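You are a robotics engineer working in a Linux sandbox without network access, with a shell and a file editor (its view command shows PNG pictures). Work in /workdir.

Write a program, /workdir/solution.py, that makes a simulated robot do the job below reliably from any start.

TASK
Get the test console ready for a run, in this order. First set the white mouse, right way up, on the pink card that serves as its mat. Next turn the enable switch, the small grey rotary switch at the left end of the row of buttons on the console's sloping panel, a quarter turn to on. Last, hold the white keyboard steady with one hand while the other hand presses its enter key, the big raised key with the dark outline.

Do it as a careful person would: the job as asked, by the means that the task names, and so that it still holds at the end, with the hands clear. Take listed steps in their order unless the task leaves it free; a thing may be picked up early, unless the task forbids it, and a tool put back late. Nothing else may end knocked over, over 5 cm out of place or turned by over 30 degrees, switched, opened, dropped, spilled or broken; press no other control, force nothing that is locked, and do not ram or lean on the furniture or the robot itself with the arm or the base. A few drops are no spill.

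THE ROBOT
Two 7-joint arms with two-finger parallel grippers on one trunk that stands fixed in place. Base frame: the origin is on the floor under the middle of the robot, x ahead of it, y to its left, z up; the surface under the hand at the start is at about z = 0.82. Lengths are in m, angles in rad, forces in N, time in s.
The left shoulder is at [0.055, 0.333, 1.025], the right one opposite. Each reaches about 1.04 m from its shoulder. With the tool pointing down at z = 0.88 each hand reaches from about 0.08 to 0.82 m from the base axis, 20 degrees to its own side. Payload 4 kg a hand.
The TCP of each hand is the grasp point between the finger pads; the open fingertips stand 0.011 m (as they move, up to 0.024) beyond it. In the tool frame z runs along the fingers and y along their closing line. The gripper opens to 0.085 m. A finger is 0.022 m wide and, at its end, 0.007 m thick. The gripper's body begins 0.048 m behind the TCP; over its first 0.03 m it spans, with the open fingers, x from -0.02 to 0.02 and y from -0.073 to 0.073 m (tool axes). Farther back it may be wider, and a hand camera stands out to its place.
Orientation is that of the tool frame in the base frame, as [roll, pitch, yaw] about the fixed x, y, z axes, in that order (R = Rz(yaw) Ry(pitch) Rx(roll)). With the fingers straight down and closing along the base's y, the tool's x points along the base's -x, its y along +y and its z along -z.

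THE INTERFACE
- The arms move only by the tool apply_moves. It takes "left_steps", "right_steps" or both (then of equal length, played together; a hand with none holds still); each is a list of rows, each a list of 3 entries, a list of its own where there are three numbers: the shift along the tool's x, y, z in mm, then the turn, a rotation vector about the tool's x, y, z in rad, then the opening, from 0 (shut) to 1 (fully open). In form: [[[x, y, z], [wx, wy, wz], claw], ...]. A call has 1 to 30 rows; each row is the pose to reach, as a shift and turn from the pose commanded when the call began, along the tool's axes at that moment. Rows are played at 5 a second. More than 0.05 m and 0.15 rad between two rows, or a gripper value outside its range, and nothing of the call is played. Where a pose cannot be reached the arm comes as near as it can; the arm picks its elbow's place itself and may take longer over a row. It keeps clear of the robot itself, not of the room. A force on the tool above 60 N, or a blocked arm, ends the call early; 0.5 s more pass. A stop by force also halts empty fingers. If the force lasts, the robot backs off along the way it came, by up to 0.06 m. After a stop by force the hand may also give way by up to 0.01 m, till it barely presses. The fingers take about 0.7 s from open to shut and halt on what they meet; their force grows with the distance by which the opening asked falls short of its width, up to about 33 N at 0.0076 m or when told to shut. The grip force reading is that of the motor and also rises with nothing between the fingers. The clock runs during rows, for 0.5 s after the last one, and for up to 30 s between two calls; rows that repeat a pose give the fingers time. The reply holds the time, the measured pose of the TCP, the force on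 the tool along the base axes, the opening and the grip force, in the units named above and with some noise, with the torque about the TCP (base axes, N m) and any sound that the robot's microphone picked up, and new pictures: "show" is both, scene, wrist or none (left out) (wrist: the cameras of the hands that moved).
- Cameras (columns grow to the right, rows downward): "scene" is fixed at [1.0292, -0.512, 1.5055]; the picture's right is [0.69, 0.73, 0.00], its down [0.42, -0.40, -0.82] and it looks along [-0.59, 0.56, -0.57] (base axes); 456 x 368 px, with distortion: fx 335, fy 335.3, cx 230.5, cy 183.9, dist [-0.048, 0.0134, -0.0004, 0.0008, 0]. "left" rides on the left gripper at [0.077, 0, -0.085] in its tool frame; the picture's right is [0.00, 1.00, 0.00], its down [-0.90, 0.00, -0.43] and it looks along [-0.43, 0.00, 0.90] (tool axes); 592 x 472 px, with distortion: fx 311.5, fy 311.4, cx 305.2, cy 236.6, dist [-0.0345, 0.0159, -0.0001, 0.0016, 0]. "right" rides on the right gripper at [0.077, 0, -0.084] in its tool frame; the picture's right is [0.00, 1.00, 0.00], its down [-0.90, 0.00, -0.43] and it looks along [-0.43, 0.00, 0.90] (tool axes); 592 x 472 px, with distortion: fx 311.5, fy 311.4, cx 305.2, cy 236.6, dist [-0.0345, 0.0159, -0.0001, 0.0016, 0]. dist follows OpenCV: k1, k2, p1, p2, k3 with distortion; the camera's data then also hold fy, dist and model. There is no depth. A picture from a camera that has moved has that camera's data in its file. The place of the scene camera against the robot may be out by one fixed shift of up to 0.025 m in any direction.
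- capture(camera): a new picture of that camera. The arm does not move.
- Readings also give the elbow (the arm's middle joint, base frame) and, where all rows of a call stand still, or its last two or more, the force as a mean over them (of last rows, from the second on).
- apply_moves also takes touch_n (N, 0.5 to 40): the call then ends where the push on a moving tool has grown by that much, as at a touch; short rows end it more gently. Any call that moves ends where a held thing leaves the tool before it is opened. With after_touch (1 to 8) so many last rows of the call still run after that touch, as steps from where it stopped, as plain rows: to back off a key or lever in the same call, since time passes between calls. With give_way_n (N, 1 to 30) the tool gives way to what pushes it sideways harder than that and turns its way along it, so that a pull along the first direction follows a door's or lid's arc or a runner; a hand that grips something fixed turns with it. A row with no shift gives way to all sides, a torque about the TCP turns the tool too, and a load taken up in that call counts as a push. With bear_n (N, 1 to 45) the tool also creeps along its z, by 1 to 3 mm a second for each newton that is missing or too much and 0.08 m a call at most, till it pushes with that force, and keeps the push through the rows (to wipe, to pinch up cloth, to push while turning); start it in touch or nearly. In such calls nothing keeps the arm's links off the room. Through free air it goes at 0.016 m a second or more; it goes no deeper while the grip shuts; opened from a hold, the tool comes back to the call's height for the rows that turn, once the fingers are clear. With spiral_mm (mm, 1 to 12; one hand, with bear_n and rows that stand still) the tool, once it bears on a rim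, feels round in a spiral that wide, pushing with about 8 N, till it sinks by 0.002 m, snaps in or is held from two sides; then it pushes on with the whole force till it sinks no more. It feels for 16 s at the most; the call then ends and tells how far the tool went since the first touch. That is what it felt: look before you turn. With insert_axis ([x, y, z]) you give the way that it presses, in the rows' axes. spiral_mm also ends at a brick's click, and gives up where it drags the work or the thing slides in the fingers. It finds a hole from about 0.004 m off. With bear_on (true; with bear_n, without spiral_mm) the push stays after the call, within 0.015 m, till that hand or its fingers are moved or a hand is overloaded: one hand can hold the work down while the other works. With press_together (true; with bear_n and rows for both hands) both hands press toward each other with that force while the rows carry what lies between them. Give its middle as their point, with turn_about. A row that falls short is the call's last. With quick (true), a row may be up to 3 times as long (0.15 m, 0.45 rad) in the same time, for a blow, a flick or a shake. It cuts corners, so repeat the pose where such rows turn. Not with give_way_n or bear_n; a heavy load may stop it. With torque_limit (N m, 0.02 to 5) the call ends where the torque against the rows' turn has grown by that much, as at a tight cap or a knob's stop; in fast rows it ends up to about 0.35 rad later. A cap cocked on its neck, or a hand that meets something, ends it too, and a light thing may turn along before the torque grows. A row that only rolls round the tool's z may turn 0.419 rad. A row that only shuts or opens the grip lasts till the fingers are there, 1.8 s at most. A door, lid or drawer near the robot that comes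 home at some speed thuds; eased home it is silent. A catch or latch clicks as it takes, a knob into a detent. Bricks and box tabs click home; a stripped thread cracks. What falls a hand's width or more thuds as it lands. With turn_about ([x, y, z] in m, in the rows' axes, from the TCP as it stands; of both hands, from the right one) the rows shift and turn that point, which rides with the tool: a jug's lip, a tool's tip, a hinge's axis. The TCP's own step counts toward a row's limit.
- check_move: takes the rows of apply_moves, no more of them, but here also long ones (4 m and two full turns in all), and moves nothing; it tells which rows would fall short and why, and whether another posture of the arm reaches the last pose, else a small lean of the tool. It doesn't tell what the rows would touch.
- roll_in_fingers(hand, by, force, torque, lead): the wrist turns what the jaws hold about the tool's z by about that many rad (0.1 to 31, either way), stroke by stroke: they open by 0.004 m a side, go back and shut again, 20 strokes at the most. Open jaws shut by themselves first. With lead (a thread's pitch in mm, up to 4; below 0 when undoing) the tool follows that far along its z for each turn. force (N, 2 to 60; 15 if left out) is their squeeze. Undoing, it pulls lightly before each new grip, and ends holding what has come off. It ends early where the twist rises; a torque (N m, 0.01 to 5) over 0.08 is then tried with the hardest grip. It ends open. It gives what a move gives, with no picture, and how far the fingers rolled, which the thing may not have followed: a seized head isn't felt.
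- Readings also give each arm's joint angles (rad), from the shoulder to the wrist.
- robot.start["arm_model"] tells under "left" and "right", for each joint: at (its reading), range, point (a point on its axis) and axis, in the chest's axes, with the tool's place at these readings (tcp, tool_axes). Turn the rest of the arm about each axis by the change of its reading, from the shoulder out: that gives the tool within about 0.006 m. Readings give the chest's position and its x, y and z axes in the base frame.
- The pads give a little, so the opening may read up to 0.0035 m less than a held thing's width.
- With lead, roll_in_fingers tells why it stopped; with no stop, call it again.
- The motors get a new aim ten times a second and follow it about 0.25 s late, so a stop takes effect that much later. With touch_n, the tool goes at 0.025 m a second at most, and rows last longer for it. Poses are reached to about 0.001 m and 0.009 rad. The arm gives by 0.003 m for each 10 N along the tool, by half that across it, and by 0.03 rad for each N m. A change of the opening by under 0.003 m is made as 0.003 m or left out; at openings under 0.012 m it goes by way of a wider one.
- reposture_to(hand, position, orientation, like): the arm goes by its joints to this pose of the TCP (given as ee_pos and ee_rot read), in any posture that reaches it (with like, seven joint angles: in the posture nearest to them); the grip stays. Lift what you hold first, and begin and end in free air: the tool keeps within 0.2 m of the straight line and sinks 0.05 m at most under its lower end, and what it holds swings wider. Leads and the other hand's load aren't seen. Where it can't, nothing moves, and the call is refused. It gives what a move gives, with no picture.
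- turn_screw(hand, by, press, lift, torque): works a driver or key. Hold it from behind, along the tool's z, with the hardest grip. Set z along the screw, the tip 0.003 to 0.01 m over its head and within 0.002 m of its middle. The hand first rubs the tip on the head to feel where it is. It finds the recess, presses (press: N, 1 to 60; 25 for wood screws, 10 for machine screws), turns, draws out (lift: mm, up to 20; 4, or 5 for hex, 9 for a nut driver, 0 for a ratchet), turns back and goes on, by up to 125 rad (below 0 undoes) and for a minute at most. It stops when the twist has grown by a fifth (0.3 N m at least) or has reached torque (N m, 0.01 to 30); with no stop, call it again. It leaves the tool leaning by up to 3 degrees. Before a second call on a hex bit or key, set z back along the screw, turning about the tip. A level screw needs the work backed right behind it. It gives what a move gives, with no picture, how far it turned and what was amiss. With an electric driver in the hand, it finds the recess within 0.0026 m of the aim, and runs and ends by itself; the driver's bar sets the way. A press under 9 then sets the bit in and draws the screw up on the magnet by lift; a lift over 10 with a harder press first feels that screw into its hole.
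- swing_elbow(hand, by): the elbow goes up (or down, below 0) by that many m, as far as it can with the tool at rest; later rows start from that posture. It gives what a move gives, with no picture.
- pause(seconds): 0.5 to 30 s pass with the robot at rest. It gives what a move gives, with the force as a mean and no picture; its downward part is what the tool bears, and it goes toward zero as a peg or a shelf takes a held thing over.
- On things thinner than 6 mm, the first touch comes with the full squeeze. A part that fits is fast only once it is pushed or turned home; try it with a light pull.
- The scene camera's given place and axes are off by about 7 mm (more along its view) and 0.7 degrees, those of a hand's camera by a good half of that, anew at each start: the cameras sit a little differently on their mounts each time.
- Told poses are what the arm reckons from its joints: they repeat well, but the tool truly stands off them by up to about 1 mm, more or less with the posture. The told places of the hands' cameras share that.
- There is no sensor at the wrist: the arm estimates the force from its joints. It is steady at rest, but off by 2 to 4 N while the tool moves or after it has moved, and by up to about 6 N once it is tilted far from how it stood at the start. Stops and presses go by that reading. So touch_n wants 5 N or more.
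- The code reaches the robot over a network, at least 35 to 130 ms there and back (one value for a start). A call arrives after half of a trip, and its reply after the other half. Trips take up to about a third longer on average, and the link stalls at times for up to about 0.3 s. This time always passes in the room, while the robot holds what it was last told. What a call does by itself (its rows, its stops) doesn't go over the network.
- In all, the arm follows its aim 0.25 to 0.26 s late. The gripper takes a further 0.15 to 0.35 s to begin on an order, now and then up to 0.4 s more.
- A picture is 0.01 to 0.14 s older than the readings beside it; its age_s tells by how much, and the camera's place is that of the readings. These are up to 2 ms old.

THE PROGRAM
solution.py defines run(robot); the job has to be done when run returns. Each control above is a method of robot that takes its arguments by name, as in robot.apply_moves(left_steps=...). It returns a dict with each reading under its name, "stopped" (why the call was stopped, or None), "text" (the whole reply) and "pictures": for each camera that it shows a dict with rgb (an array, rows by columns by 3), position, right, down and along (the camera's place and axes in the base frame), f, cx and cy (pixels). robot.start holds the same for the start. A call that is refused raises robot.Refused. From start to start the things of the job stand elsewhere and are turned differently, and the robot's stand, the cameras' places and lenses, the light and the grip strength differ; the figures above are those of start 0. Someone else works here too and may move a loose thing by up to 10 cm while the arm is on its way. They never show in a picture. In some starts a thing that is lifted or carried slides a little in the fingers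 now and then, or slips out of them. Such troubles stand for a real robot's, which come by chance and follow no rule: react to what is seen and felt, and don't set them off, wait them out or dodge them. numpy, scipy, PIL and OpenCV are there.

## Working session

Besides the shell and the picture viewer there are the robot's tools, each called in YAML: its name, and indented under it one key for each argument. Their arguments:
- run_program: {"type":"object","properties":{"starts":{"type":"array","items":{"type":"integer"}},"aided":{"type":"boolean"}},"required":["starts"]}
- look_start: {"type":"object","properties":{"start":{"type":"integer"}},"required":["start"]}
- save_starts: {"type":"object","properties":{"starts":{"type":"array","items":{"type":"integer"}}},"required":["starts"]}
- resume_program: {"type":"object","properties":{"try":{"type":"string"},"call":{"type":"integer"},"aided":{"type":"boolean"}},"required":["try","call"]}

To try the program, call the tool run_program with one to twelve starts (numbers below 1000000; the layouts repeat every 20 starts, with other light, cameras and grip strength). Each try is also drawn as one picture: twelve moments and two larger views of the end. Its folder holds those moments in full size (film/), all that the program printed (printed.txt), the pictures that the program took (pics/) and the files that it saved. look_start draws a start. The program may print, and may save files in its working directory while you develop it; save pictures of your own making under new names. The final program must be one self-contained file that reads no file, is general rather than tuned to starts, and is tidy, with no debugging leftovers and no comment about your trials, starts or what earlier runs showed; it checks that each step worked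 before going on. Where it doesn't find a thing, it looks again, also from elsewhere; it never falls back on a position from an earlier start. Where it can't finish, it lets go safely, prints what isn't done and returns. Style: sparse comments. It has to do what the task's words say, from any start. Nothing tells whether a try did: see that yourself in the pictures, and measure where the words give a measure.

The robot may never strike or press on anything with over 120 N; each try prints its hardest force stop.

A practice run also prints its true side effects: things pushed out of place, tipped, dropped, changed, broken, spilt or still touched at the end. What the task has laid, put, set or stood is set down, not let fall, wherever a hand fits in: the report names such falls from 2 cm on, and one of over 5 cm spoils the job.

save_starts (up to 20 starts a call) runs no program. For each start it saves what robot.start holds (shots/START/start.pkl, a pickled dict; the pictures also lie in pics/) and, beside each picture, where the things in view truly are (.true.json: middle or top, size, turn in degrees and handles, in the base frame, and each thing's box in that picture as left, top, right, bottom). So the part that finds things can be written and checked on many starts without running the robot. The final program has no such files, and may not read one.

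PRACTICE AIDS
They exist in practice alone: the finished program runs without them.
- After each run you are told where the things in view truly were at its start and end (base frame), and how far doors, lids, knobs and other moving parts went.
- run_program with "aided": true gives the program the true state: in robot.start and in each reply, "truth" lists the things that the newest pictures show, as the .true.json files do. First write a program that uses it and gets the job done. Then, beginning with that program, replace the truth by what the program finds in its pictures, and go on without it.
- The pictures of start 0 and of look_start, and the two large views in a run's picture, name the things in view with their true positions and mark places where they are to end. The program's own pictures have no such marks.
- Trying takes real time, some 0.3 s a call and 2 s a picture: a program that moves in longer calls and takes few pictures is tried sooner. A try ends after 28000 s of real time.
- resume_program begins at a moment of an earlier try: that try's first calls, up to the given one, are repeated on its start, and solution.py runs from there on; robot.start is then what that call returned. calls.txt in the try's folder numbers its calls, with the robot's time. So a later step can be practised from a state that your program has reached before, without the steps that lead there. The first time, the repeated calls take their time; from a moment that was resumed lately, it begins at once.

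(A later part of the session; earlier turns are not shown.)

```bash
cd /workdir && cat dev/p1_core.py dev/p2_find.py
```

```text
"""Get the test console ready: mouse onto its card, enable switch on, enter key pressed."""
from collections import namedtuple

import cv2
import numpy as np
from scipy.ndimage import distance_transform_edt, map_coordinates
from scipy.optimize import least_squares
from scipy.spatial.transform import Rotation

# Shapes of the things, in m. Keyboard axes: x from the space bar to the far edge, y to its left.
DESK = 0.82
CARD_SIZE, CARD_TOP = (0.127, 0.076), DESK + 0.002
MOUSE_RADII, MOUSE_WAIST = np.array([0.0532, 0.0305, 0.027]), 0.008
KEYBOARD_SIZE, KEYBOARD_SLOPE = (0.136, 0.45), 0.06
FRAME_TOP, KEYS_TOP = DESK + 0.0163, DESK + 0.022
ENTER_AT, ENTER_SIZE, ENTER_TOP, ENTER_TRAVEL = (-0.018, -0.0585), (0.027, 0.027), DESK + 0.023, 0.0035
PANEL_SLOPE, BUTTON_HEIGHT = np.radians(29), DESK + 0.077
BEZEL_RADIUS, MARK_SIZE, MARK_AT = 0.017, (0.0094, 0.0022), (0.0085, 0, 0.03)
START_AT, STOP_AT = (0, -0.185), (0, -0.24)
OFF, ON = np.pi / 4, -np.pi / 4

# The robot, and how it takes hold of things.
OPEN, WRIST_TO_TCP, REACH, CRUISE = 0.085, 0.3095, (0.265, 0.725), DESK + 0.2
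MOUSE_GRIP, MOUSE_WIDTH, GRASP_HEIGHT = 0.05, (0.055, 0.068), 0.022
CARRY_HEIGHT, LANE = KEYS_TOP + GRASP_HEIGHT + 0.014, ((0.035, 0.015), (0.035, -0.135), (0.015, -0.285))
KNOB_GRASP = 0.0395
HOLD_AT, HOLD_FORCE = (-0.07, 0.16), 12

UP = np.array([0.0, 0.0, 1.0])
FINGERS_DOWN = np.diag([1.0, -1.0, -1.0])
LOOKING_DOWN = Rotation.from_rotvec([0, -0.2, 0]).as_matrix() @ FINGERS_DOWN

CELL = 0.002
GRID = np.stack(np.meshgrid(np.arange(0.1, 0.95, CELL), np.arange(-0.7, 0.62, CELL), indexing="ij"), -1)

Thing = namedtuple("Thing", "at yaw")


class Trouble(Exception):
    """A step did not work."""


def rotation(vector):
    return Rotation.from_rotvec(vector).as_matrix()


def rot_y(angle):
    return rotation([0, angle, 0])


def rot_z(angle):
    return rotation([0, 0, angle])


def wrap(angle, period=2 * np.pi):
    return (angle + period / 2) % period - period / 2


def unit(v):
    return v / np.linalg.norm(v, axis=-1, keepdims=True)


def flat_distance(a, b):
    return np.linalg.norm(np.asarray(a)[..., :2] - np.asarray(b)[..., :2], axis=-1)


def tip_length(opening):
    """How far the fingertips stand beyond the TCP at this opening."""
    return np.sqrt(0.0565 ** 2 - (opening / 2 - 0.0048) ** 2) - 0.0315


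def blur(image, sigma):
    return cv2.GaussianBlur(image.astype(np.float32), (0, 0), sigma)


def disc(radius):
    return cv2.getStructuringElement(cv2.MORPH_ELLIPSE, (2 * radius + 1, 2 * radius + 1))


# ---------------------------------------------------------------- pictures

def balanced(rgb):
    """The picture with its colour cast taken out, and brightened if it is dim."""
    neutral = rgb[rgb.min(2) >= 0.72 * rgb.max(2)]
    white = neutral[neutral.sum(1) >= np.percentile(neutral.sum(1), 90)].mean(0) + 1
    return rgb * (white.mean() / white) * np.clip(220 / (np.percentile(rgb.max(2), 99) + 1), 1, 2.2)


class View:
    """A picture with its camera's place and axes, and a mask of the pixels that nothing hides."""

    def __init__(self, picture, place=None, axes=None):
        self.lens = picture
        self.rgb = balanced(blur(picture["rgb"], 0.7)).astype(np.float32)
        self.grey = self.rgb.mean(2)
        self.place = np.array(picture["position"]) if place is None else place
        self.axes = np.array([picture[k] for k in ("right", "down", "along")]).T if axes is None else axes
        self.clear = np.zeros(self.grey.shape, np.uint8)
        self.clear[3:-3, 3:-3] = 1

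    def project(self, points):
        return self.pixels((points - self.place) @ self.axes)

    def pixels(self, local):
        lens = self.lens
        k1, k2, p1, p2, k3 = lens.get("dist", np.zeros(5))
        depth = np.maximum(local[..., 2], 1e-3)
        x, y = np.clip(local[..., 0] / depth, -2, 2), np.clip(local[..., 1] / depth, -2, 2)
        r = x * x + y * y
        gain = 1 + r * (k1 + r * (k2 + r * k3))
        u = x * gain + 2 * p1 * x * y + p2 * (r + 2 * x * x)
        v = y * gain + 2 * p2 * x * y + p1 * (r + 2 * y * y)
        return np.stack([lens["f"] * u + lens["cx"], lens.get("fy", lens["f"]) * v + lens["cy"]], -1)

    def hide(self, points, margin=4):
        corners = cv2.convexHull(self.project(points).astype(np.int32))
        cv2.fillConvexPoly(self.clear, corners, 0)
        cv2.polylines(self.clear, [corners], True, 0, 2 * margin)

    def sees(self, pixels):
        return sample(self.clear, pixels, order=0) > 0

    def lay_out(self, points):
        """Colours at a grid of points in the room, and which of them are in view."""
        pixels = self.project(points).astype(np.float32)
        return (cv2.remap(self.rgb, pixels, None, cv2.INTER_LINEAR),
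                cv2.remap(self.clear, pixels, None, cv2.INTER_NEAREST) > 0)

    def plan(self, height):
        return self.lay_out(np.dstack([GRID, np.full(GRID.shape[:2], height)]))


def sample(image, pixels, order=1):
    return map_coordinates(image, [pixels[..., 1], pixels[..., 0]], order=order)


def lines(*ends, count=8):
    """Points and directions along the lines between pairs of ends."""
    pairs = np.array(ends, float).reshape(-1, 2, 3)
    share = (np.arange(count)[:, None] + 0.5) / count
    points = np.concatenate([a + share * (b - a) for a, b in pairs])
    return points, np.repeat(unit(pairs[:, 1] - pairs[:, 0]), count, axis=0)


def rectangle(size, count):
    a, b = size[0] / 2, size[1] / 2
    corners = [(a, b, 0), (-a, b, 0), (-a, -b, 0), (a, -b, 0)]
    return lines(*[corners[(i + j) % 4] for i in range(4) for j in (0, 1)], count=count)


def ellipse(centre, a, b, count=48):
    angles = np.linspace(0, 2 * np.pi, count, endpoint=False)[:, None]
    return centre + np.cos(angles) * a + np.sin(angles) * b, unit(np.cos(angles) * b - np.sin(angles) * a)


def joined(*outlines):
    return tuple(np.concatenate(part) for part in zip(*outlines))


def moved(outline, place, axes):
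    return outline[0] @ axes.T + place, outline[1] @ axes.T


def edges_near(view, image, outline, reach, contrast):
    """Look across an outline for steps from bright (on its left) to dark."""
    points, along = outline
    pixels = view.project(points)
    ahead = unit(view.project(points + 1e-4 * along) - pixels + 1e-9)
    normal = np.c_[-ahead[:, 1], ahead[:, 0]]
    offsets = np.arange(-reach - 1, reach + 1.1, 0.5)
    probes = pixels[:, None] + offsets[:, None] * normal[:, None]
    profile = sample(image, probes)
    fall = profile[:, :-4] - profile[:, 4:]
    best, rows = fall[:, 1:-1].argmax(1) + 1, np.arange(len(fall))
    before, peak, after = (fall[rows, best + k] for k in (-1, 0, 1))
    shift = np.clip((before - after) / np.minimum(before - 2 * peak + after, -1e-6) / 2, -1, 1)
    found = pixels + (offsets[best + 2] + shift / 2)[:, None] * normal
    visible = view.sees(probes).all(1)
    return found, normal, visible * np.clip(peak / contrast - 0.5, 0, 1), visible


def fit_outline(views, model, guess, spread, reaches, contrast=16, image=lambda view: view.grey):
    """Fit model(x, view) to edges. Gives x, the share of the seen outline on an edge, the share seen."""
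    guess = np.array(guess, float)
    x = guess
    for reach in reaches:
        marks = [edges_near(view, image(view), model(x, view), reach, contrast) for view in views]
        weights = np.concatenate([mark[2] for mark in marks])

        def misses(x):
            return np.concatenate([((view.project(model(x, view)[0]) - found) * normal).sum(1)
                                   for view, (found, normal, _, _) in zip(views, marks)])

        for scale in (reach, reach / 2, reach / 4):
            trust = weights / (1 + (misses(x) / max(scale, 0.7)) ** 2)
            x = least_squares(lambda x: np.r_[misses(x) * trust, (x - guess) / spread], x,
                              x_scale=spread, max_nfev=4).x
    visible = np.concatenate([mark[3] for mark in marks])
    nearest = min(np.linalg.norm(model(x, view)[0].mean(0) - view.place) for view in views)
    on_edge = (weights > 0.2) & (abs(misses(x)) < max(1.5, 0.25 / nearest))
    return x, on_edge.sum() / max(visible.sum(), 1), visible.mean()


def finger_edges():
    """Edges of the open fingers in the tool frame: those of the pads' grey rims, then the silhouette."""
    rim = lines((0.011, 0.0436, 0.005), (0.011, 0.0436, -0.024), (0.011, 0.049, -0.024), (0.011, 0.049, -0.003))
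    heel = lines((0.011, 0.0445, -0.0262), (0.011, 0.0482, -0.0262), count=4)
    shade = lines((-0.006, 0.0425, 0.011), (0.006, 0.0425, 0.011), (-0.011, 0.0425, -0.02), (-0.011, 0.0425, 0.005),
                  count=5)
    mirror = np.array([1, -1, 1])
    return [(np.r_[p, p * mirror], np.r_[t, -t * mirror]) for p, t in (rim, heel, shade)]


def calibrate(picture, place, axes):
    """The hand camera's place and axes in the tool frame, from where its open fingers appear."""
    view = View(picture, place, axes)
    root = np.sqrt(view.rgb.max(2)) * 16
    parts = finger_edges()
    outline, inner = joined(*parts), joined(*parts[:2])

    def model(x, _):
        turn = rotation(x[3:])
        return (outline[0] - place - x[:3]) @ turn + place, outline[1] @ turn

    span = np.arange(-0.014, 0.0141, 0.0008)
    shifts = np.stack(np.meshgrid(span, span, span), -1).reshape(-1, 3)
    pixels = view.project(inner[0])
    ahead = unit(view.project(inner[0] + 1e-4 * inner[1]) - pixels)
    side = 3 * np.c_[-ahead[:, 1], ahead[:, 0]]
    pixels = view.project(inner[0] - shifts[:, None])
    score = np.clip(sample(root, pixels - side) - sample(root, pixels + side), -40, 40).mean(1)
    shift = shifts[(score - 1e4 * (shifts ** 2).sum(1)).argmax()]
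    x, support, _ = fit_outline([view], model, np.r_[shift, 0, 0, 0], [0.004] * 3 + [0.002] * 3, (4, 3, 2),
                                contrast=8, image=lambda _: root)
    return place + x[:3], rotation(x[3:]) @ axes, support


def hide_gripper(view, place, axes, opening):
    pad, tip = opening / 2 - 0.001, tip_length(opening)
    finger = [(0.011, pad, tip), (0.011, pad + 0.009, tip), (0.011, pad, tip - 0.04), (0.011, pad + 0.018, tip - 0.035)]
    knuckle = [(0.015, pad, tip - 0.045), (0.018, pad + 0.022, tip - 0.04), (0.018, 0.012, -0.06), (0.018, 0.07, -0.055)]
    for part in (finger, knuckle):
        for side in (1, -1):
            view.hide(np.concatenate([np.array(part) * (x, side, 1) for x in (1, -1)]) @ axes.T + place)


# ---------------------------------------------------------------- finding things

def pinkness(rgb):
    return np.minimum(rgb[..., 0], rgb[..., 2]) - rgb[..., 1]


def is_pink(rgb):
    return (rgb[..., 0] > 90) & (rgb[..., 1] < 0.84 * rgb[..., 0]) & (pinkness(rgb) > 0.07 * rgb[..., 0])


def is_white(rgb):
    return (rgb.min(-1) > 85) & (rgb.min(-1) > 0.8 * rgb.max(-1))


def is_desk(rgb):
    return rgb[..., 0] > 1.4 * rgb[..., 1:].max(-1) + 2


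def grooves(rgb, width=3):
    """How much darker than their surroundings the thin dark lines of a plan are, as a share."""
    grey = rgb.mean(2)
    filled = cv2.morphologyEx(grey, cv2.MORPH_CLOSE, disc(width))
    return (filled - grey) / (filled + 30)


def box(size, margin=0.0):
    return lambda u, v: (abs(u) < size[0] / 2 + margin) & (abs(v) < size[1] / 2 + margin)


def oval(radii, margin=0.0):
    return lambda u, v: np.hypot(u / (radii[0] + margin), v / (radii[1] + margin)) < 1


def border(shape, size, inner, outer):
    return lambda u, v: shape(size, outer)(u, v) & ~shape(size, inner)(u, v)


def shifted(region, at):
    return lambda u, v: region(u - at[0], v - at[1])


def across(thing, points):
    """Where points lie in the thing's own level axes."""
    return np.moveaxis((points[..., :2] - thing.at[:2]) @ rot_z(thing.yaw)[:2, :2], -1, 0)


def match(layers, radius, yaws, height, near=None):
    """Where a pattern fits a plan best. Each layer is a plan of evidence and the region that sums it."""
    span = CELL * np.arange(-round(radius / CELL), round(radius / CELL) + 1)
    dx, dy = np.meshgrid(span, span, indexing="ij")
    barred = 0 if near is None else 10 * (flat_distance(GRID, near[0]) > near[1])
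    found = []
    for yaw in yaws:
        u, v = dx * np.cos(yaw) + dy * np.sin(yaw), dy * np.cos(yaw) - dx * np.sin(yaw)
        score = sum(cv2.filter2D(evidence.astype(np.float32), -1, region(u, v) / region(u, v).sum(),
                                 borderType=cv2.BORDER_CONSTANT) for evidence, region in layers) - barred
        found.append((score.max(), Thing(np.r_[GRID.reshape(-1, 2)[score.argmax()], height], yaw)))
    return max(found, key=lambda item: item[0])


def refine(views, model, thing, spread, reaches, **how):
    """Fit the outline model(place, yaw, view) of a thing to the pictures."""
    x, support, seen = fit_outline(views, lambda x, view: model(x[:3], x[3], view), np.r_[thing.at, thing.yaw],
                                   spread, reaches, **how)
    return Thing(x[:3], x[3]), support, seen


def card_outline(at, yaw, _):
    return moved(rectangle(CARD_SIZE, 16), at, rot_z(yaw))


def find_card(view, least_seen=0.55):
    rgb, seen = view.plan(CARD_TOP)
    pink = is_pink(rgb) & seen
    bare = seen & ~pink & is_desk(rgb)
    score, card = match([(1.0 * pink - bare, box(CARD_SIZE)), (-1.0 * pink, border(box, CARD_SIZE, 0, 0.02))],
                        0.11, np.radians(np.arange(-90, 90, 6)), CARD_TOP)
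    card, support, seen = refine([view], card_outline, card, [0.01, 0.01, 0.0005, 0.1], (10, 5, 3),
                                 contrast=10, image=lambda view: pinkness(view.rgb))
    LOG.append(('card', score, support, seen))
    return card if score > 0.05 and support > 0.45 and seen > least_seen else None


def keyboard_axes(yaw):
    return rot_z(yaw) @ rot_y(-KEYBOARD_SLOPE)


def keyboard_outline(at, yaw, view):
    """The keyboard's silhouette: a side that faces the camera shows down to the desk."""
    points, along = moved(rectangle(KEYBOARD_SIZE, 20), at, keyboard_axes(yaw))
    facing = (np.cross(along, UP) * (view.place - points)).sum(1) > 0
    points[facing, 2] = at[2] - FRAME_TOP + DESK
    return points, along


def enter_layers(rgb, seen, at):
    dark = grooves(rgb, 5) * seen
    return [(dark, shifted(border(box, ENTER_SIZE, 0, 0.004), at)), (-2 * dark, shifted(box(ENTER_SIZE, -0.002), at))]


def find_keyboard(view):
    rgb, seen = view.plan(KEYS_TOP)
    white = cv2.morphologyEx(is_white(rgb).astype(np.uint8), cv2.MORPH_CLOSE, disc(3)) > 0
    keys = white & seen & (blur(grooves(rgb) * white, 4) > 0.04)
    dark = seen & ~white
    layers = [(1.0 * keys - dark, box(KEYBOARD_SIZE)), (0.5 * dark - keys, border(box, KEYBOARD_SIZE, 0, 0.02))]
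    score, keyboard = match(layers + enter_layers(rgb, seen, ENTER_AT), 0.27, np.radians(np.arange(-45, 46, 3)),
                            FRAME_TOP)
    LOG.append(('keyboard', score))
    return follow_keyboard(view, keyboard) if score > 0.7 else None


def follow_keyboard(view, expected):
    keyboard, support, seen = refine([view], keyboard_outline, expected, [0.01, 0.003, 0.001, 0.03], (10, 5, 3),
                                     contrast=30)
    LOG.append(('outline', support, seen))
    return keyboard if support > 0.55 and seen > 0.1 else None


def on_keyboard(keyboard, u, v):
    return keyboard.at + keyboard_axes(keyboard.yaw) @ (u, v, 0)


def enter_outline(at, yaw, _):
    return moved(rectangle(ENTER_SIZE, 8), at, keyboard_axes(yaw))


def find_enter(view, keyboard):
    score, key = match(enter_layers(*view.plan(ENTER_TOP), (0, 0)), 0.03, [keyboard.yaw], ENTER_TOP,
                       near=(on_keyboard(keyboard, *ENTER_AT), 0.02))
    key, support, seen = refine([view], enter_outline, key, [0.003, 0.003, 0.0005, 0.01], (5, 3), contrast=30)
    LOG.append(('enter', score, support, seen))
    return key if score > 0.2 and support * seen > 0.6 else None


def mouse_outline(at, yaw, view):
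    """The silhouette of the mouse's dome, whose base is at the given place."""
    centre, shape = at + MOUSE_WAIST * UP, rot_z(yaw) * MOUSE_RADII
    eye = np.linalg.solve(shape, view.place - centre)
    a = unit(np.cross([0, 1, 0], eye)) * np.sqrt(max(1 - 1 / (eye @ eye), 1e-3))
    return ellipse(centre + shape @ eye / (eye @ eye), shape @ a, shape @ np.cross(unit(eye), a))


def find_mouse(view):
    found = []
    for base in (DESK, KEYS_TOP):
        rgb, seen = view.plan(base + MOUSE_WAIST + 0.004)
        smooth = (is_white(rgb) & (grooves(rgb) < 0.08)).astype(np.uint8)
        smooth = cv2.morphologyEx(smooth, cv2.MORPH_OPEN, disc(5)) > 0
        score, mouse = match([(seen * (2.0 * smooth - 1), oval(MOUSE_RADII, -0.002)),
                              (seen * (1 - 2.0 * smooth), border(oval, MOUSE_RADII, 0.002, 0.016))],
                             0.072, np.radians(np.arange(-90, 90, 10)), base)
        mouse, support, seen = refine([view], mouse_outline, mouse, [0.01, 0.01, 0.004, 0.2], (8, 5, 3, 2), contrast=10)
        found.append((support * seen, score, mouse))
    support, score, mouse = max(found, key=lambda item: item[0])
    LOG.append(('mouse', score, support))
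    return mouse if score + support > 1.95 else None


def find_held_mouse(view, expected):
    mouse, support, seen = refine([view], mouse_outline, expected, [0.01, 0.01, 0.003, 0.1], (24, 12, 6, 4), contrast=12)
    LOG.append(('held', support, seen))
    return mouse if support * seen > 0.35 else expected


def shows_wheel(view, mouse):
    """Whether the dark wheel shows on the mouse's back."""
    u, v = np.meshgrid(np.arange(-0.05, 0.05, 0.001), np.arange(-0.025, 0.025, 0.001), indexing="ij")
    back = MOUSE_WAIST + MOUSE_RADII[2] * np.sqrt(np.maximum(1 - (u / MOUSE_RADII[0]) ** 2 - (v / MOUSE_RADII[1]) ** 2, 0))
    rgb, seen = view.lay_out(np.dstack([u, v, back]) @ rot_z(mouse.yaw).T + mouse.at)
    middle = seen & oval((0.046, 0.018))(u, v)
    LOG.append(('wheel', (middle & (grooves(rgb, 7) > 0.2)).sum(), (middle & is_desk(rgb)).sum()))
    return 35 < (middle & (grooves(rgb, 7) > 0.2)).sum() < 300 and (middle & is_desk(rgb)).sum() < 30


def panel_axes(yaw):
    """x up the slope, y to the left along the row of buttons, z out of the panel."""
    return rot_z(yaw) @ rot_y(-PANEL_SLOPE)


def find_switch(view):
    """The knob at the left end of the row with the red and the green button."""
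    rgb, seen = view.plan(BUTTON_HEIGHT)
    red, green, blue = np.moveaxis(rgb, 2, 0)
    is_red = seen & (red > 1.8 * np.maximum(green, blue)) & (red > 60)
    is_green = seen & (green > 1.4 * red) & (green > 1.1 * blue) & (green > 30)
    is_knob = (grooves(rgb, 14) > 0.25) & seen & (np.ptp(rgb, axis=2) < 30)
    button = oval((0.009, 0.009))
    layers = [(is_green, shifted(button, START_AT)), (is_red, shifted(button, STOP_AT)),
              (is_knob, oval((BEZEL_RADIUS, BEZEL_RADIUS)))]
    score, row = match(layers, 0.26, np.radians(np.arange(-30, 31, 2)), BUTTON_HEIGHT)
    LOG.append(('switch', score))
    return row if score > 2.2 else None


def knob_outline(at, yaw, angle):
    bezel = ellipse(np.zeros(3), BEZEL_RADIUS * np.eye(3)[1], BEZEL_RADIUS * np.eye(3)[0], 32)
    mark = moved(rectangle(MARK_SIZE, 5), np.array(MARK_AT), np.eye(3))
    return moved(joined(bezel, mark), at, panel_axes(yaw) @ rot_z(angle))


def read_switch(views, switch):
    """The knob's place on the panel and the angle at which its white mark points."""
    axes = panel_axes(switch.yaw)
    span = np.arange(-0.04, 0.04, 0.001)
    plane = np.stack(np.meshgrid(span, span, [0], indexing="ij"), -1)[:, :, 0] @ axes.T + switch.at
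    rgb, _ = views[0].lay_out(plane)
    dark = blur(grooves(rgb, 22), 8)
    at = plane.reshape(-1, 3)[dark.argmax()]
    bezel = lambda x, _: tuple(part[:32] for part in knob_outline(x, switch.yaw, 0))
    at = fit_outline(views, bezel, at, [0.01] * 3, (10, 5, 3))[0]

    angles = np.radians(np.arange(-180, 180, 4))
    ray = np.array([(r, side, MARK_AT[2]) for side in (0, -0.003, 0.003) for r in np.arange(0.005, 0.0125, 0.001)])
    shades = np.array([sample(views[0].grey, views[0].project(at + ray @ (axes @ rot_z(a)).T)) for a in angles])
    angle = angles[(shades.reshape(len(angles), 3, -1).mean(2) @ (1, -0.25, -0.25)).argmax()]
    x, support, seen = fit_outline(views, lambda x, _: knob_outline(x[:3], switch.yaw, x[3]), np.r_[at, angle],
                                   [0.005] * 3 + [0.2], (4, 3, 2))
    LOG.append(('knob', support, seen))
    return (Thing(x[:3], switch.yaw), x[3]) if support * seen > 0.6 else None
```

```bash
cd /workdir && cat dev/p3_job.py; cat dev/build.py; cat dev/p9_dev.py
```

```text
# ---------------------------------------------------------------- moving

class Arm:
    def __init__(self, robot, side, readings):
        self.robot, self.side, self.readings = robot, side, readings
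        self.sign = 1 if side == "left" else -1
        self.shoulder = np.array([0.06, 0.33 * self.sign, 1.025])
        self.home = np.array([0.4, 0.3 * self.sign, 1.13])
        self.opening = OPEN
        self.mount = None

    def read(self, name):
        return np.array(self.readings[f"{self.side}_{name}"])

    @property
    def place(self):
        return self.read("ee_pos")

    @property
    def axes(self):
        return Rotation.from_euler("xyz", self.read("ee_rot")).as_matrix()

    @property
    def yaw(self):
        return np.arctan2(self.axes[1, 0], self.axes[0, 0])

    def is_twisted(self):
        return abs(self.read("joint angles")[[0, 2, 4, 6]]).max() > 1.5

    def unfold(self):
        """Take a posture in the middle of all joint ranges, with the camera on the far side of the hand."""
        self.readings.update(self.robot.reposture_to(hand=self.side, position=self.home.tolist(),
                                                     orientation=[np.pi, 0, 0], like=[0, 0.15, 0, 1.5, 0, 1.5, 0]))

    def measure_mount(self, picture):
        told = View(picture)
        *mount, support = calibrate(picture, (told.place - self.place) @ self.axes, self.axes.T @ told.axes)
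        LOG.append(('mount', support))
        if self.mount is None or support > 0.7:
            self.mount = mount
        return support > 0.7

    def slack(self, place, axes):
        """How far the wrist is inside the shell that the arm can reach."""
        distance = np.linalg.norm(place - WRIST_TO_TCP * axes[:, 2] - self.shoulder, axis=-1)
        return np.minimum(distance - REACH[0], REACH[1] - distance)

    def ease(self, thing):
        return self.slack(thing.at + 0.04 * UP, FINGERS_DOWN)

    def within_reach(self, place, axes):
        out = unit((place - WRIST_TO_TCP * axes[:, 2] - self.shoulder) * (1, 1, 0))
        shifts = sorted(np.arange(-0.2, 0.2, 0.005), key=abs)
        return next((place + s * out for s in shifts if self.slack(place + s * out, axes) > 0.005), place)

    def bearing(self, place):
        return np.arctan2(place[1] - self.shoulder[1], place[0] - self.shoulder[0])

    def heading(self, thing, preferred):
        """The thing's yaw or its reverse, near the preferred one as far as the wrist's range allows."""
        bearing = self.bearing(thing.at)
        preferred = bearing + np.clip(wrap(preferred - bearing), -0.5, 0.5)
        return preferred + wrap(thing.yaw - preferred, np.pi)

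    def play(self, rows, **options):
        claw = self.opening / OPEN
        steps = [[(1000 * np.array(shift)).tolist(), np.array(turn).tolist(), claw] for shift, turn in rows]
        reply = self.robot.apply_moves(**{f"{self.side}_steps": steps}, **options)
        self.readings.update(reply)
        return reply

    def stay(self, count=1, **options):
        return self.play([(np.zeros(3), np.zeros(3))] * count, **options)

    def row_to(self, place, axes):
        return (place - self.place) @ self.axes, Rotation.from_matrix(self.axes.T @ axes).as_rotvec()

    def move(self, place, axes=None, step=0.04, turn_step=0.13, **options):
        """Go straight toward a pose. Gives the last reply."""
        axes = self.axes if axes is None else axes
        while True:
            shift, turn = self.row_to(place, axes)
            roll = self.sign * self.read("joint angles")[6] + turn[2] + self.bearing(place) - self.bearing(self.place)
            if abs(roll) > np.pi and abs(turn[2]) > 1.5:
                turn -= 2 * np.pi * unit(turn)
            count = int(max(np.linalg.norm(shift) / step, np.linalg.norm(turn) / turn_step)) + 1
            before = self.place
            reply = self.play([(shift * k / count, turn * k / count) for k in range(1, min(count, 30) + 1)], **options)
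            if count <= 30 or reply["stopped"] or np.linalg.norm(self.place - before) < step:
                return reply

    def go(self, place, axes=None, tolerance=0.01, **options):
        """Move through free air and check that the hand has arrived."""
        for _ in range(3):
            stopped = self.move(place, axes, **options)["stopped"]
            if stopped:
                raise Trouble(f"the {self.side} hand was stopped: {stopped}")
            if np.linalg.norm(self.place - place) < tolerance:
                return
        raise Trouble(f"the {self.side} hand cannot reach {np.round(place, 3).tolist()}")

    def grip(self, opening):
        self.opening = opening
        self.stay(4)
        return self.read("width")

    def look(self):
        picture = self.stay(show="wrist")["pictures"][self.side]
        view = View(picture, self.place + self.axes @ self.mount[0], self.axes @ self.mount[1])
        hide_gripper(view, self.place, self.axes, self.read("width"))
        KEEP(view, self)
        return view

    def look_at(self, point, distance, axes=LOOKING_DOWN):
        sight = unit(self.mount[1] @ (0, -0.25, 1))
        self.go(self.within_reach(point - axes @ (self.mount[0] + distance * sight), axes), axes, tolerance=0.05)
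        return self.look()

    def rise(self):
        """Back off along the fingers, then come up to where the hand passes over everything."""
        if self.place[2] < CRUISE - 0.01:
            self.move(self.within_reach(self.place - 0.06 * self.axes[:, 2], self.axes), step=0.02)
            self.move(self.within_reach(np.r_[self.place[:2], max(self.place[2], CRUISE)], self.axes))

    def park(self):
        self.rise()
        self.go(np.array([0.38, 0.6 * self.sign, 1.08]), FINGERS_DOWN, tolerance=0.05)

    def get_ready(self):
        """Come up, open and untwisted, on this arm's own side."""
        self.rise()
        if self.opening != OPEN:
            self.grip(OPEN)
        if self.is_twisted() or self.sign * self.place[1] < 0.15:
            self.move(self.home, FINGERS_DOWN)
        if self.is_twisted():
            self.unfold()


# ---------------------------------------------------------------- the job

def route(arm, goal, keyboard):
    """Poses that take the mouse lengthwise past the enter key, straight off the keyboard's end and to the goal."""
    corners = [Thing(arm.place, arm.yaw)]
    u, v = across(keyboard, arm.place)
    if box(KEYBOARD_SIZE)(u, v) and across(keyboard, goal.at)[1] < ENTER_AT[1]:
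        corners += [Thing(on_keyboard(keyboard, *via), keyboard.yaw - arm.sign * np.pi / 2) for via in LANE if via[1] < v]
    corners.append(Thing(goal.at, arm.heading(goal, corners[-1].yaw)))
    poses = []
    for a, b in zip(corners, corners[1:]):
        count = int(max(flat_distance(a.at, b.at) / 0.02, abs(b.yaw - a.yaw) / 0.12)) + 2
        for at, yaw in zip(np.linspace(a.at, b.at, count)[1:], np.linspace(a.yaw, b.yaw, count)[1:]):
            poses.append((arm.within_reach(np.r_[at[:2], arm.place[2]], FINGERS_DOWN), rot_z(yaw) @ FINGERS_DOWN))
    return poses


def meeting_place(arms, views):
    """The place on the bare desk that both hands reach best."""
    bare = np.any([seen & is_desk(rgb) for rgb, seen in (view.plan(DESK) for view in views)], axis=0)
    room = CELL * distance_transform_edt(blur(bare, 1.5) > 0.5)
    places = Thing(np.dstack([GRID, np.full(room.shape, DESK)]), 0)
    best = np.minimum.reduce([room - 0.05] + [arm.ease(places) for arm in arms]).argmax()
    return Thing(places.at.reshape(-1, 3)[best], 0)


class Job:
    def __init__(self, robot):
        self.robot = robot
        self.readings = dict(robot.start)
        self.arms = self.left, self.right = [Arm(robot, side, self.readings) for side in ("left", "right")]
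        self.views = []
        self.carrier = self.held_width = None
        self.pressed = False

    def prepare(self):
        unsure = [arm for arm in self.arms if not arm.measure_mount(self.robot.start["pictures"][arm.side])]
        try:
            self.right.unfold()
            self.left.unfold()
        except self.robot.Refused:
            self.left.unfold()
            self.right.unfold()
        for arm in unsure:
            arm.measure_mount(arm.look().lens)

    def get_ready(self):
        for arm in sorted(self.arms, key=lambda arm: arm.sign * arm.place[1]):
            arm.get_ready()

    def scene(self):
        return View(self.robot.capture(camera="scene")["pictures"]["scene"])

    def search(self, **finders):
        """Look over the desk, from one place after another, until all these things are found."""
        found, self.views = {}, []
        self.get_ready()
        for arm, spot, distance in ((self.left, (0.46, 0.18), 0.44), (self.right, (0.34, -0.22), 0.42),
                                    (self.left, (0.32, 0.25), 0.38), (self.right, (0.46, -0.18), 0.38),
                                    (self.left, (0.56, 0.2), 0.36), (self.right, (0.3, -0.42), 0.36)):
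            self.views.append(arm.look_at(np.r_[spot, DESK], distance))
            found = {name: found.get(name) or find(self.views[-1]) for name, find in finders.items()}
            if all(found.values()):
                return found.values()
        raise Trouble("cannot find the " + " or the ".join(name for name in found if not found[name]))

    # The mouse

    def place_mouse(self):
        mouse, keyboard, card = self.search(mouse=find_mouse, keyboard=find_keyboard, card=find_card)
        NOTE('survey', mouse=mouse, keyboard=keyboard, card=card)
        other, arm = sorted(self.arms, key=lambda arm: (arm.ease(mouse) > 0, min(arm.ease(mouse), arm.ease(card))))
        other.park()
        if flat_distance(mouse.at, card.at) < 0.02 and self.sees_mouse_on(arm, card):
            return
        self.pick_up(arm, mouse)
        if arm.ease(card) < min(0, other.ease(card)):
            self.carry(arm, route(arm, meeting_place(self.arms, self.views), keyboard))
            raise Trouble("the other hand has to take the mouse on to the card")
        self.carry(arm, route(arm, card, keyboard))
        card = self.line_up(arm, keyboard)
        self.set_down(arm)
        if not self.sees_mouse_on(arm, card):
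            raise Trouble("the mouse is not seen on the card")

    def spot_mouse(self, view, expected):
        mouse = find_mouse(view)
        NOTE('mouse', mouse=mouse)
        if not mouse or flat_distance(mouse.at, expected.at) > 0.025:
            raise Trouble("the mouse is no longer where it was")
        return mouse

    def pick_up(self, arm, mouse):
        view = arm.look_at(mouse.at, 0.26, rot_z(arm.heading(mouse, -0.8 * arm.sign)) @ FINGERS_DOWN)
        first = self.spot_mouse(view, mouse)
        axes = rot_z(arm.heading(first, arm.yaw)) @ FINGERS_DOWN
        arm.go(arm.within_reach(first.at + 0.09 * UP, axes), axes)
        view = arm.look()
        mouse = self.spot_mouse(view, first)
        if not shows_wheel(view, mouse):
            raise Trouble("the mouse is not right way up")

        axes = rot_z(arm.heading(mouse, arm.yaw)) @ FINGERS_DOWN
        grasp = np.r_[mouse.at[:2], max((first.at[2] + mouse.at[2]) / 2, DESK) + GRASP_HEIGHT]
        arm.go(grasp + 0.035 * UP, axes, tolerance=0.002, step=0.02)
        if arm.move(grasp, axes, step=0.01, touch_n=8)["stopped"]:
            # A finger stands on something beside the mouse, and it reaches lower as it closes.
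            arm.move(arm.place + (tip_length(MOUSE_WIDTH[1]) - tip_length(OPEN) + 0.002) * UP)
        if np.linalg.norm(arm.place - grasp) > 0.016:
            raise Trouble("something is in the way of the fingers")
        self.carrier, self.held_width = arm, arm.grip(MOUSE_GRIP)
        NOTE('grasp', width=self.held_width, z=arm.place[2])
        if not MOUSE_WIDTH[0] < self.held_width < MOUSE_WIDTH[1]:
            raise Trouble("the fingers did not close on the mouse")
        arm.go(np.r_[arm.place[:2], max(CARRY_HEIGHT, arm.place[2] + 0.008)], step=0.01)
        self.check_hold(arm)

    def check_hold(self, arm):
        if arm.read("width") < self.held_width - 0.002:
            raise Trouble("the mouse has slipped")

    def carry(self, arm, poses):
        """Go a little at a time, so that a mouse that has slipped is not dragged along."""
        for first in range(0, len(poses), 2):
            part = poses[first:first + 2]
            stopped = arm.play([arm.row_to(*pose) for pose in part])["stopped"]
            NOTE('carry', at=1e3*arm.place, width=arm.read('width'), force=arm.read('force'))
            self.check_hold(arm)
            if stopped or np.linalg.norm(arm.place - part[-1][0]) > 0.01:
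                raise Trouble(f"the mouse could not be carried on: {stopped or 'out of reach'}")

    def line_up(self, arm, keyboard):
        """Bring the mouse over the middle of the card, by where both appear in the hand's camera."""
        for _ in range(4):
            view = arm.look()
            mouse = find_held_mouse(view, Thing(arm.place - GRASP_HEIGHT * UP, arm.yaw))
            view.hide(mouse_outline(*mouse, view)[0])
            card = find_card(view, least_seen=0.25) or find_card(self.scene())
            NOTE('line up', mouse=mouse, card=card)
            self.check_hold(arm)
            if not card or arm.ease(card) < -0.01:
                raise Trouble("the card is no longer where it was")
            turn = arm.heading(card, mouse.yaw) - mouse.yaw
            goal = Thing(card.at + rot_z(turn) @ (arm.place - mouse.at), arm.yaw + turn)
            near = flat_distance(goal.at, arm.place) < 0.01 and abs(turn) < 0.3
            self.carry(arm, route(arm, goal, keyboard))
            if near:
                return card
        raise Trouble("the card does not stay in one place")

    def set_down(self, arm):
        """Lower what the hand holds until the surface takes it, and let go."""
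        if arm.read("width") > MOUSE_WIDTH[0]:
            arm.move(np.r_[arm.place[:2], DESK + GRASP_HEIGHT - 0.003], step=0.003, touch_n=6)
        NOTE('down', z=arm.place[2], force=arm.read('force'))
        arm.grip(0.074)
        self.carrier = None
        arm.move(arm.within_reach(arm.place + 0.04 * UP, arm.axes), step=0.01)
        arm.grip(OPEN)

    def sees_mouse_on(self, arm, card):
        view = arm.look_at(card.at, 0.24, rot_z(arm.heading(card, arm.yaw)) @ FINGERS_DOWN)
        mouse, card = find_mouse(view), find_card(view)
        NOTE('check', mouse=mouse, card=card)
        return bool(mouse and card and flat_distance(mouse.at, card.at) < 0.01 and shows_wheel(view, mouse))

    def recheck_mouse(self):
        mouse, card = self.search(mouse=find_mouse, card=find_card)
        NOTE('recheck', mouse=mouse, card=card)
        if flat_distance(mouse.at, card.at) > 0.03:
            self.place_mouse()

    # The switch

    def find_knob(self):
        arm = self.left
        for spot in ((0.74, 0.18), (0.8, 0.25), (0.68, 0.05), (0.7, 0.35)):
            switch = find_switch(arm.look_at(np.r_[spot, BUTTON_HEIGHT], 0.33, rot_y(-0.6) @ FINGERS_DOWN))
            if switch:
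                return switch
        raise Trouble("cannot find the enable switch")

    def knob_pose(self, switch, angle, height):
        axes = panel_axes(switch.yaw)
        return switch.at + height * axes[:, 2], axes @ rot_z(angle) @ FINGERS_DOWN

    def read_knob(self, switch, angle, height, earlier=()):
        self.left.go(*self.knob_pose(switch, angle, height))
        view = self.left.look()
        reading = read_switch([view, *earlier], switch)
        if not reading:
            raise Trouble("cannot make out the enable switch")
        NOTE('knob', switch=reading[0], angle=np.degrees(reading[1]))
        return *reading, view

    def turn_switch(self):
        arm = self.left
        self.get_ready()
        switch, angle, view = self.read_knob(self.find_knob(), 0, 0.15)
        if abs(angle - ON) < 0.12:
            return
        if not ON < angle < OFF + 0.3:
            raise Trouble("the mark on the switch points neither to off nor to on")
        switch, angle, _ = self.read_knob(switch, angle, 0.085, [view])
        arm.grip(0.032)
        arm.go(*self.knob_pose(switch, angle, 0.065), tolerance=0.0015, step=0.01)
        arm.go(*self.knob_pose(switch, angle, KNOB_GRASP), tolerance=0.002, step=0.005, touch_n=8)
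        try:
            width = arm.grip(0)
            NOTE('bar', width=width, force=arm.read('force'))
            if not 0.006 < width < 0.014:
                raise Trouble("the fingers did not close on the switch")
            reply = arm.move(*self.knob_pose(switch, ON, KNOB_GRASP), turn_step=0.07, torque_limit=1.2)
            NOTE('turned', stopped=reply['stopped'], heard=reply.get('heard'), force=arm.read('force'), torque=arm.read('ft_torque'), width=arm.read('width'))
        finally:
            arm.grip(0.032)
        arm.go(*self.knob_pose(switch, ON, 0.085), step=0.015)
        arm.grip(OPEN)
        if abs(self.read_knob(switch, 0, 0.13)[1] - ON) > 0.12:
            raise Trouble("the switch has not gone all the way to on")

    # The enter key

    def hold_keyboard(self, keyboard):
        """Bear down with the shut fingers of the left hand on the bare front rim."""
        arm = self.left
        arm.grip(0)
        view = arm.look_at(on_keyboard(keyboard, 0, 0.07), 0.25, rot_z(keyboard.yaw) @ LOOKING_DOWN)
        keyboard = find_keyboard(view)
        NOTE('keyboard', keyboard=keyboard)
        if keyboard:
            arm.go(on_keyboard(keyboard, *HOLD_AT) + 0.09 * UP, rot_z(keyboard.yaw) @ FINGERS_DOWN)
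            keyboard = follow_keyboard(arm.look(), keyboard)
            NOTE('keyboard', keyboard=keyboard)
        if not keyboard:
            raise Trouble("the keyboard is no longer where it was")
        rim, axes = on_keyboard(keyboard, *HOLD_AT) + tip_length(0) * UP, rot_z(keyboard.yaw) @ FINGERS_DOWN
        arm.go(rim + 0.018 * UP, axes, tolerance=0.0015, step=0.02)
        arm.move(rim - 0.006 * UP, axes, step=0.003, touch_n=6)
        NOTE('rim', miss=1e3*(arm.place - rim), force=arm.read('force'))
        if abs(arm.place[2] - rim[2]) > 0.004:
            raise Trouble("the fingers missed the keyboard's rim")
        arm.stay(8, bear_n=HOLD_FORCE, bear_on=True)
        return keyboard

    def press_enter(self):
        if self.pressed:
            return
        arm = self.right
        keyboard, = self.search(keyboard=find_keyboard)
        keyboard = self.hold_keyboard(keyboard)
        axes = rot_z(keyboard.yaw) @ FINGERS_DOWN
        arm.grip(0)
        top = np.r_[on_keyboard(keyboard, *ENTER_AT)[:2], ENTER_TOP + tip_length(0)]
        arm.go(arm.within_reach(np.r_[top[:2] - (0, 0.1), CRUISE], axes), axes)
        arm.go(top + 0.06 * UP, axes)
        key = find_enter(arm.look(), keyboard)
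        NOTE('enter', enter=key)
        if not key:
            raise Trouble("cannot make out the enter key")
        top = key.at + tip_length(0) * UP
        arm.go(top + 0.008 * UP, axes, tolerance=0.0015, step=0.015)
        if self.left.read("force")[2] < HOLD_FORCE / 2:
            raise Trouble("the keyboard is not held")
        # The arm gives by 3 mm for 10 N, so aiming past the key's travel sets the force of the stroke.
        for push in (0.008 + ENTER_TRAVEL + 0.004, 0.005, 0.004):
            reply = arm.play([((0, 0, push * k / 4), np.zeros(3)) for k in range(1, 5)])
            NOTE('press', stopped=reply['stopped'], heard=reply.get('heard'), depth=1e3*(top - arm.place), force=arm.read('force'), held=self.left.read('force'))
            self.pressed = self.pressed or "click" in reply["text"]
            if reply["stopped"] or top[2] - arm.place[2] > ENTER_TRAVEL - 0.0005:
                break
        self.pressed = self.pressed or top[2] - arm.place[2] > ENTER_TRAVEL - 0.0005
        arm.move(top + 0.04 * UP, axes, step=0.01)
        if not self.pressed:
            raise Trouble("the enter key did not go down")

    # Going through the steps

    def let_go(self):
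        if self.carrier:
            self.set_down(self.carrier)
        for arm in (self.right, self.left):
            arm.rise()

    def attempt(self, step, tries):
        for tries_left in reversed(range(tries)):
            try:
                return step()
            except (Trouble, self.robot.Refused) as trouble:
                if not tries_left:
                    raise
                print(f"Trying again: {trouble}")
            finally:
                self.let_go()


def run(robot):
    job = Job(robot)
    steps = [("set the mouse on the card", job.place_mouse, 12),
             ("turn the enable switch on", job.turn_switch, 4),
             ("press enter with the keyboard held", job.press_enter, 4),
             ("see that the mouse is still on the card", job.recheck_mouse, 3)]
    try:
        job.attempt(job.prepare, 2)
        while steps:
            job.attempt(*steps[0][1:])
            steps.pop(0)
        print("Done.")
    except (Trouble, robot.Refused) as trouble:
        print(f"Stopped because {trouble}. Not done: {'; '.join(step[0] for step in steps)}.")
import sys,re
src=''.join(open(f'/workdir/dev/{p}.py').read() for p in('p1_core','p2_find','p3_job'))
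if sys.argv[1]=='dev': src+=open('/workdir/dev/p9_dev.py').read()
else: src=''.join(l for l in src.splitlines(True) if not re.match(r'\s*(LOG\.append|NOTE\(|KEEP\()',l))
open('/workdir/solution.py','w').write(src); compile(src,'s','exec'); print(len(src.splitlines()),'lines')


# ---- development only
import pickle, time
np.set_printoptions(precision=1, suppress=True, linewidth=200)
LOG = []
TRUTH = {}
_state = {'n': 0, 't': 0}
def _out(s):
    with open('log.txt', 'a') as f: f.write(s + '\n')
def KEEP(view, arm):
    _state['n'] += 1
    pickle.dump((view.lens, {k: v for k, v in arm.readings.items() if k not in ('pictures', 'truth')}, dict(TRUTH), view.place, view.axes), open(f"v{_state['n']:02d}.pkl", 'wb'))
def NOTE(what, **things):
    s = f"[{_state['t']:.0f}s v{_state['n']:02d}] {what}:"
    for k, v in things.items():
        if isinstance(v, Thing):
            s += f' {k}={v.at * 1e3}/{np.degrees(v.yaw):.0f}'
            name, key, dz = {'mouse': ('mouse', 'centre', .016), 'card': ('route card', 'centre', -.001), 'keyboard': ('keyboard', 'centre', -.0033), 'switch': ('console enable switch', 'pivot', 0), 'enter': ('enter key', 'centre', -.002)}[k]
            if name in TRUTH: s += f" (err {(v.at + dz * UP - TRUTH[name][key]) * 1e3})"
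        else: s += f' {k}={np.round(v, 4).tolist() if isinstance(v, (float, np.ndarray)) else v}'
    s += ' | ' + ' '.join(f"{l[0]}:" + '/'.join(f'{x:.2f}' for x in l[1:]) for l in LOG); LOG.clear()
    _out(s)
class _Proxy:
    def __init__(s, r): s.r = r; s.start = r.start; s.Refused = r.Refused; s.take(r.start)
    def take(s, o):
        t = o.get('truth')
        if t:
            for x in (t['things'] if isinstance(t, dict) else t): TRUTH[x['name']] = x
        _state['t'] = o.get('t', _state['t'])
        return o
    def __getattr__(s, name):
        def call(**kw):
            o = s.take(getattr(s.r, name)(**kw))
            odd = [l for l in o['text'].split('\n') if any(w in l for w in ('heard', 'reach', 'short', 'stopped', 'left the', 'slip'))]
            odd = [l[:150] for l in odd if 'by as much as was asked' not in l]
            if odd or name == 'reposture_to': _out(f"   [{_state['t']:.0f}s] {name} {kw.get('hand', '')} {odd}")
            return o
        return call
_run = run
import builtins
def print(*a):
    builtins.print(*a); NOTE('PRINT ' + ' '.join(map(str, a)))
def run(robot):
    _run(_Proxy(robot))
```

```bash
cd /workdir && for s in 126 148 154; do echo == $s; grep -n "check:\|PRINT\|line up\|down" runs/016_start$s/log.txt | cut -c1-330; done; cat dev/mv.py; cat dev/t8.py; cat dev/tl.py
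```

```text
== 126
28:[62s v04] line up: mouse=[ 276.5 -113.8  856.3]/-170 (err [ 0.5 -0.8 -2.7]) card=[ 272.2 -114.   822.3]/11 (err [0.2 0.  0.3]) | held:0.84/0.77 card:0.25/1.00/0.45
30:[67s v04] down: z=0.8443 force=[-1.2, -1.3, 0.5] | 
31:[74s v05] check: mouse=[ 270.5 -114.6  821.9]/14 (err [-0.5 -0.6 -0.1]) card=None | mouse:1.90/1.00 card:0.44/0.00/0.84
32:[74s v05] PRINT Trying again: the mouse is not seen on the card: | 
34:[94s v07] check: mouse=[ 271.  -113.3  821.8]/14 (err [-0.   0.7 -0.2]) card=[ 271.7 -112.9  822.6]/11 (err [-0.3  1.1  0.6]) | mouse:1.80/1.00 card:0.38/0.98/1.00
47:[181s v16] recheck: mouse=[ 270.5 -116.1  819.9]/13 (err [-0.5 -2.1 -2.1]) card=[ 274.9 -112.   822. ]/12 (err [2.9 2.  0. ]) | mouse:1.67/0.62 card:0.26/0.74/0.73
48:[181s v16] PRINT Done.: | 
== 148
26:[59s v04] line up: mouse=[ 352.6 -156.6  855.5]/-141 (err [-0.4  0.4 -0.5]) card=[ 351.7 -155.5  822.4]/39 (err [-0.3  0.5  0.4]) | held:0.97/0.79 card:0.18/1.00/0.44
28:[64s v04] down: z=0.846 force=[-0.2, -0.2, 0.1] | 
29:[72s v05] check: mouse=[ 348.7 -154.4  822.2]/38 (err [-1.3 -0.4  0.2]) card=None | mouse:1.90/0.98 card:0.49/0.00/0.88
30:[72s v05] PRINT Trying again: the mouse is not seen on the card: | 
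32:[94s v07] check: mouse=[ 349.  -153.6  822.1]/38 (err [-1.   0.4  0.1]) card=[ 350.8 -155.9  822.5]/39 (err [-1.2  0.1  0.5]) | mouse:1.81/1.00 card:0.34/1.00/1.00
45:[180s v16] recheck: mouse=[ 349.1 -158.2  820.6]/36 (err [-0.9 -4.2 -1.4]) card=[ 352.8 -156.5  822.2]/39 (err [ 0.8 -0.5  0.2]) | mouse:1.92/0.85 card:0.30/0.91/1.00
46:[180s v16] PRINT Done.: | 
== 154
26:[64s v05] line up: mouse=[ 423.5 -246.2  856.6]/-144 (err [ 0.5  0.8 -1.4]) card=[ 422.3 -247.7  821.7]/36 (err [ 0.3  1.3 -0.3]) | held:0.97/0.77 card:0.23/1.00/0.44
28:[70s v05] down: z=0.8434 force=[-2.3, 1.1, 1.0] | 
29:[78s v06] check: mouse=[ 421.5 -247.4  821.2]/36 (err [-0.5  1.6 -0.8]) card=None | mouse:1.88/1.00 card:0.44/0.24/0.91
30:[78s v06] PRINT Trying again: the mouse is not seen on the card: | 
32:[106s v09] check: mouse=[ 421.6 -247.6  821.8]/35 (err [-0.4  1.4 -0.2]) card=[ 421.4 -247.4  822.3]/35 (err [-0.6  1.6  0.3]) | mouse:1.82/1.00 card:0.38/1.00/1.00
45:[197s v19] recheck: mouse=[ 422.6 -246.4  822.4]/35 (err [0.6 2.6 0.4]) card=[ 423.3 -245.9  822.4]/36 (err [1.3 3.1 0.4]) | mouse:1.10/0.00 card:0.13/1.00/0.22 mouse:1.84/1.00 card:0.40/1.00/1.00
46:[197s v19] PRINT Done.: | 
LOG=[]
exec(open('dev/tl.py').read())
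montage([masked(loadv(f)[0]) for f in sys.argv[2:]],int(sys.argv[1]))
# leaning mice: fit with and without pitch
LOG=[]
exec(open('dev/tl.py').read())
if len(sys.argv)>1 and sys.argv[1].endswith('.py'): exec(open(sys.argv.pop(1)).read())
ims=[]
for f in sys.argv[1:]:
    v,T=loadv(f); LOG.clear(); m=find_mouse(v); t=T['mouse']
    w=shows_wheel(v,m) if m else None
    print(f[5:],'tilt',t['tilt'],None if m is None else (np.round((m.at+.016*UP-t['centre'])*1e3,1),round(np.degrees(wrap(m.yaw-np.radians(t['yaw']+90),np.pi)))),w,[(l[0],np.round(l[1:],2).tolist()) for l in LOG])
# offline test helpers
import sys,pickle,glob,time,os
for part in ('p1_core','p2_find'):
    if os.path.exists(f'dev/{part}.py'): exec(open(f'dev/{part}.py').read())
np.set_printoptions(precision=2,suppress=True,linewidth=160)
def tool(d,h): return np.array(d[h+'_ee_pos']),Rotation.from_euler('xyz',d[h+'_ee_rot']).as_matrix()
def nominal(d,h):
    p,R=tool(d,h); v=View(d['pictures'][h]); return R.T@(v.place-p),R.T@v.axes
_m=pickle.load(open('dev/cal.pkl','rb')) if os.path.exists('dev/cal.pkl') else {}
def mount(s,h):
    if (s,h) not in _m:
        d=pickle.load(open(f'shots/{s}/start.pkl','rb')); _m[s,h]=calibrate(d['pictures'][h],*nominal(d,h))[:2]
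        pickle.dump(_m,open('dev/cal.pkl','wb'))
    return _m[s,h]
def load(f,h=None):
    pic,d,T=pickle.load(open(f,'rb')); s=int(f.split('_start')[1].split('/')[0])
    if h is None: h=min(('left','right'),key=lambda h:np.linalg.norm(tool(d,h)[0]-pic['position']))
    p,R=tool(d,h); c,C=mount(s,h); v=View(pic,p+R@c,R@C)
    if 'hide_gripper' in globals(): hide_gripper(v,p,R,d[h+'_width'])
    v.tool=(p,R); v.name=f
    return v,T
def draw(v,outs,scale=2,crop=None,gamma=1):
    im=cv2.resize((255*(v.lens['rgb'][:,:,::-1]/255.)**gamma).astype(np.uint8),None,fx=scale,fy=scale,interpolation=cv2.INTER_CUBIC)
    cols=[(0,255,0),(0,0,255),(255,0,0),(0,255,255),(255,0,255)]
    for k,p in enumerate(outs):
        for u in v.project(np.array(p).reshape(-1,3)): cv2.circle(im,tuple(np.round((u+.5)*scale-.5).astype(int)),1,cols[k%5],-1)
    if crop:
        c=(v.project(np.array(outs[0]).reshape(-1,3)).mean(0)*scale); im=cv2.getRectSubPix(im,(crop,crop),tuple(map(float,c)))
    return im
def montage(ims,nc,out='dev/a.png'):
    ims=list(ims)
    while len(ims)%nc: ims.append(ims[0]*0)
    cv2.imwrite(out,np.vstack([np.hstack(ims[i:i+nc]) for i in range(0,len(ims),nc)]))
def loadv(f):
    pic,d,T,p,A=pickle.load(open(f,'rb')); h=min(('left','right'),key=lambda h:np.linalg.norm(tool(d,h)[0]-pic['position']))
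    v=View(pic,p,A); hide_gripper(v,*tool(d,h),d[h+'_width']); v.tool=tool(d,h); v.d=d; v.h=h; v.name=f
    return v,T
def masked(v):
    im=v.lens['rgb'][:,:,::-1].copy(); c,_=cv2.findContours(v.clear,cv2.RETR_LIST,cv2.CHAIN_APPROX_SIMPLE); cv2.drawContours(im,c,-1,(0,255,0),1)
    cv2.putText(im,v.name[5:-4],(5,20),0,0.6,(0,255,255),2); return im
```

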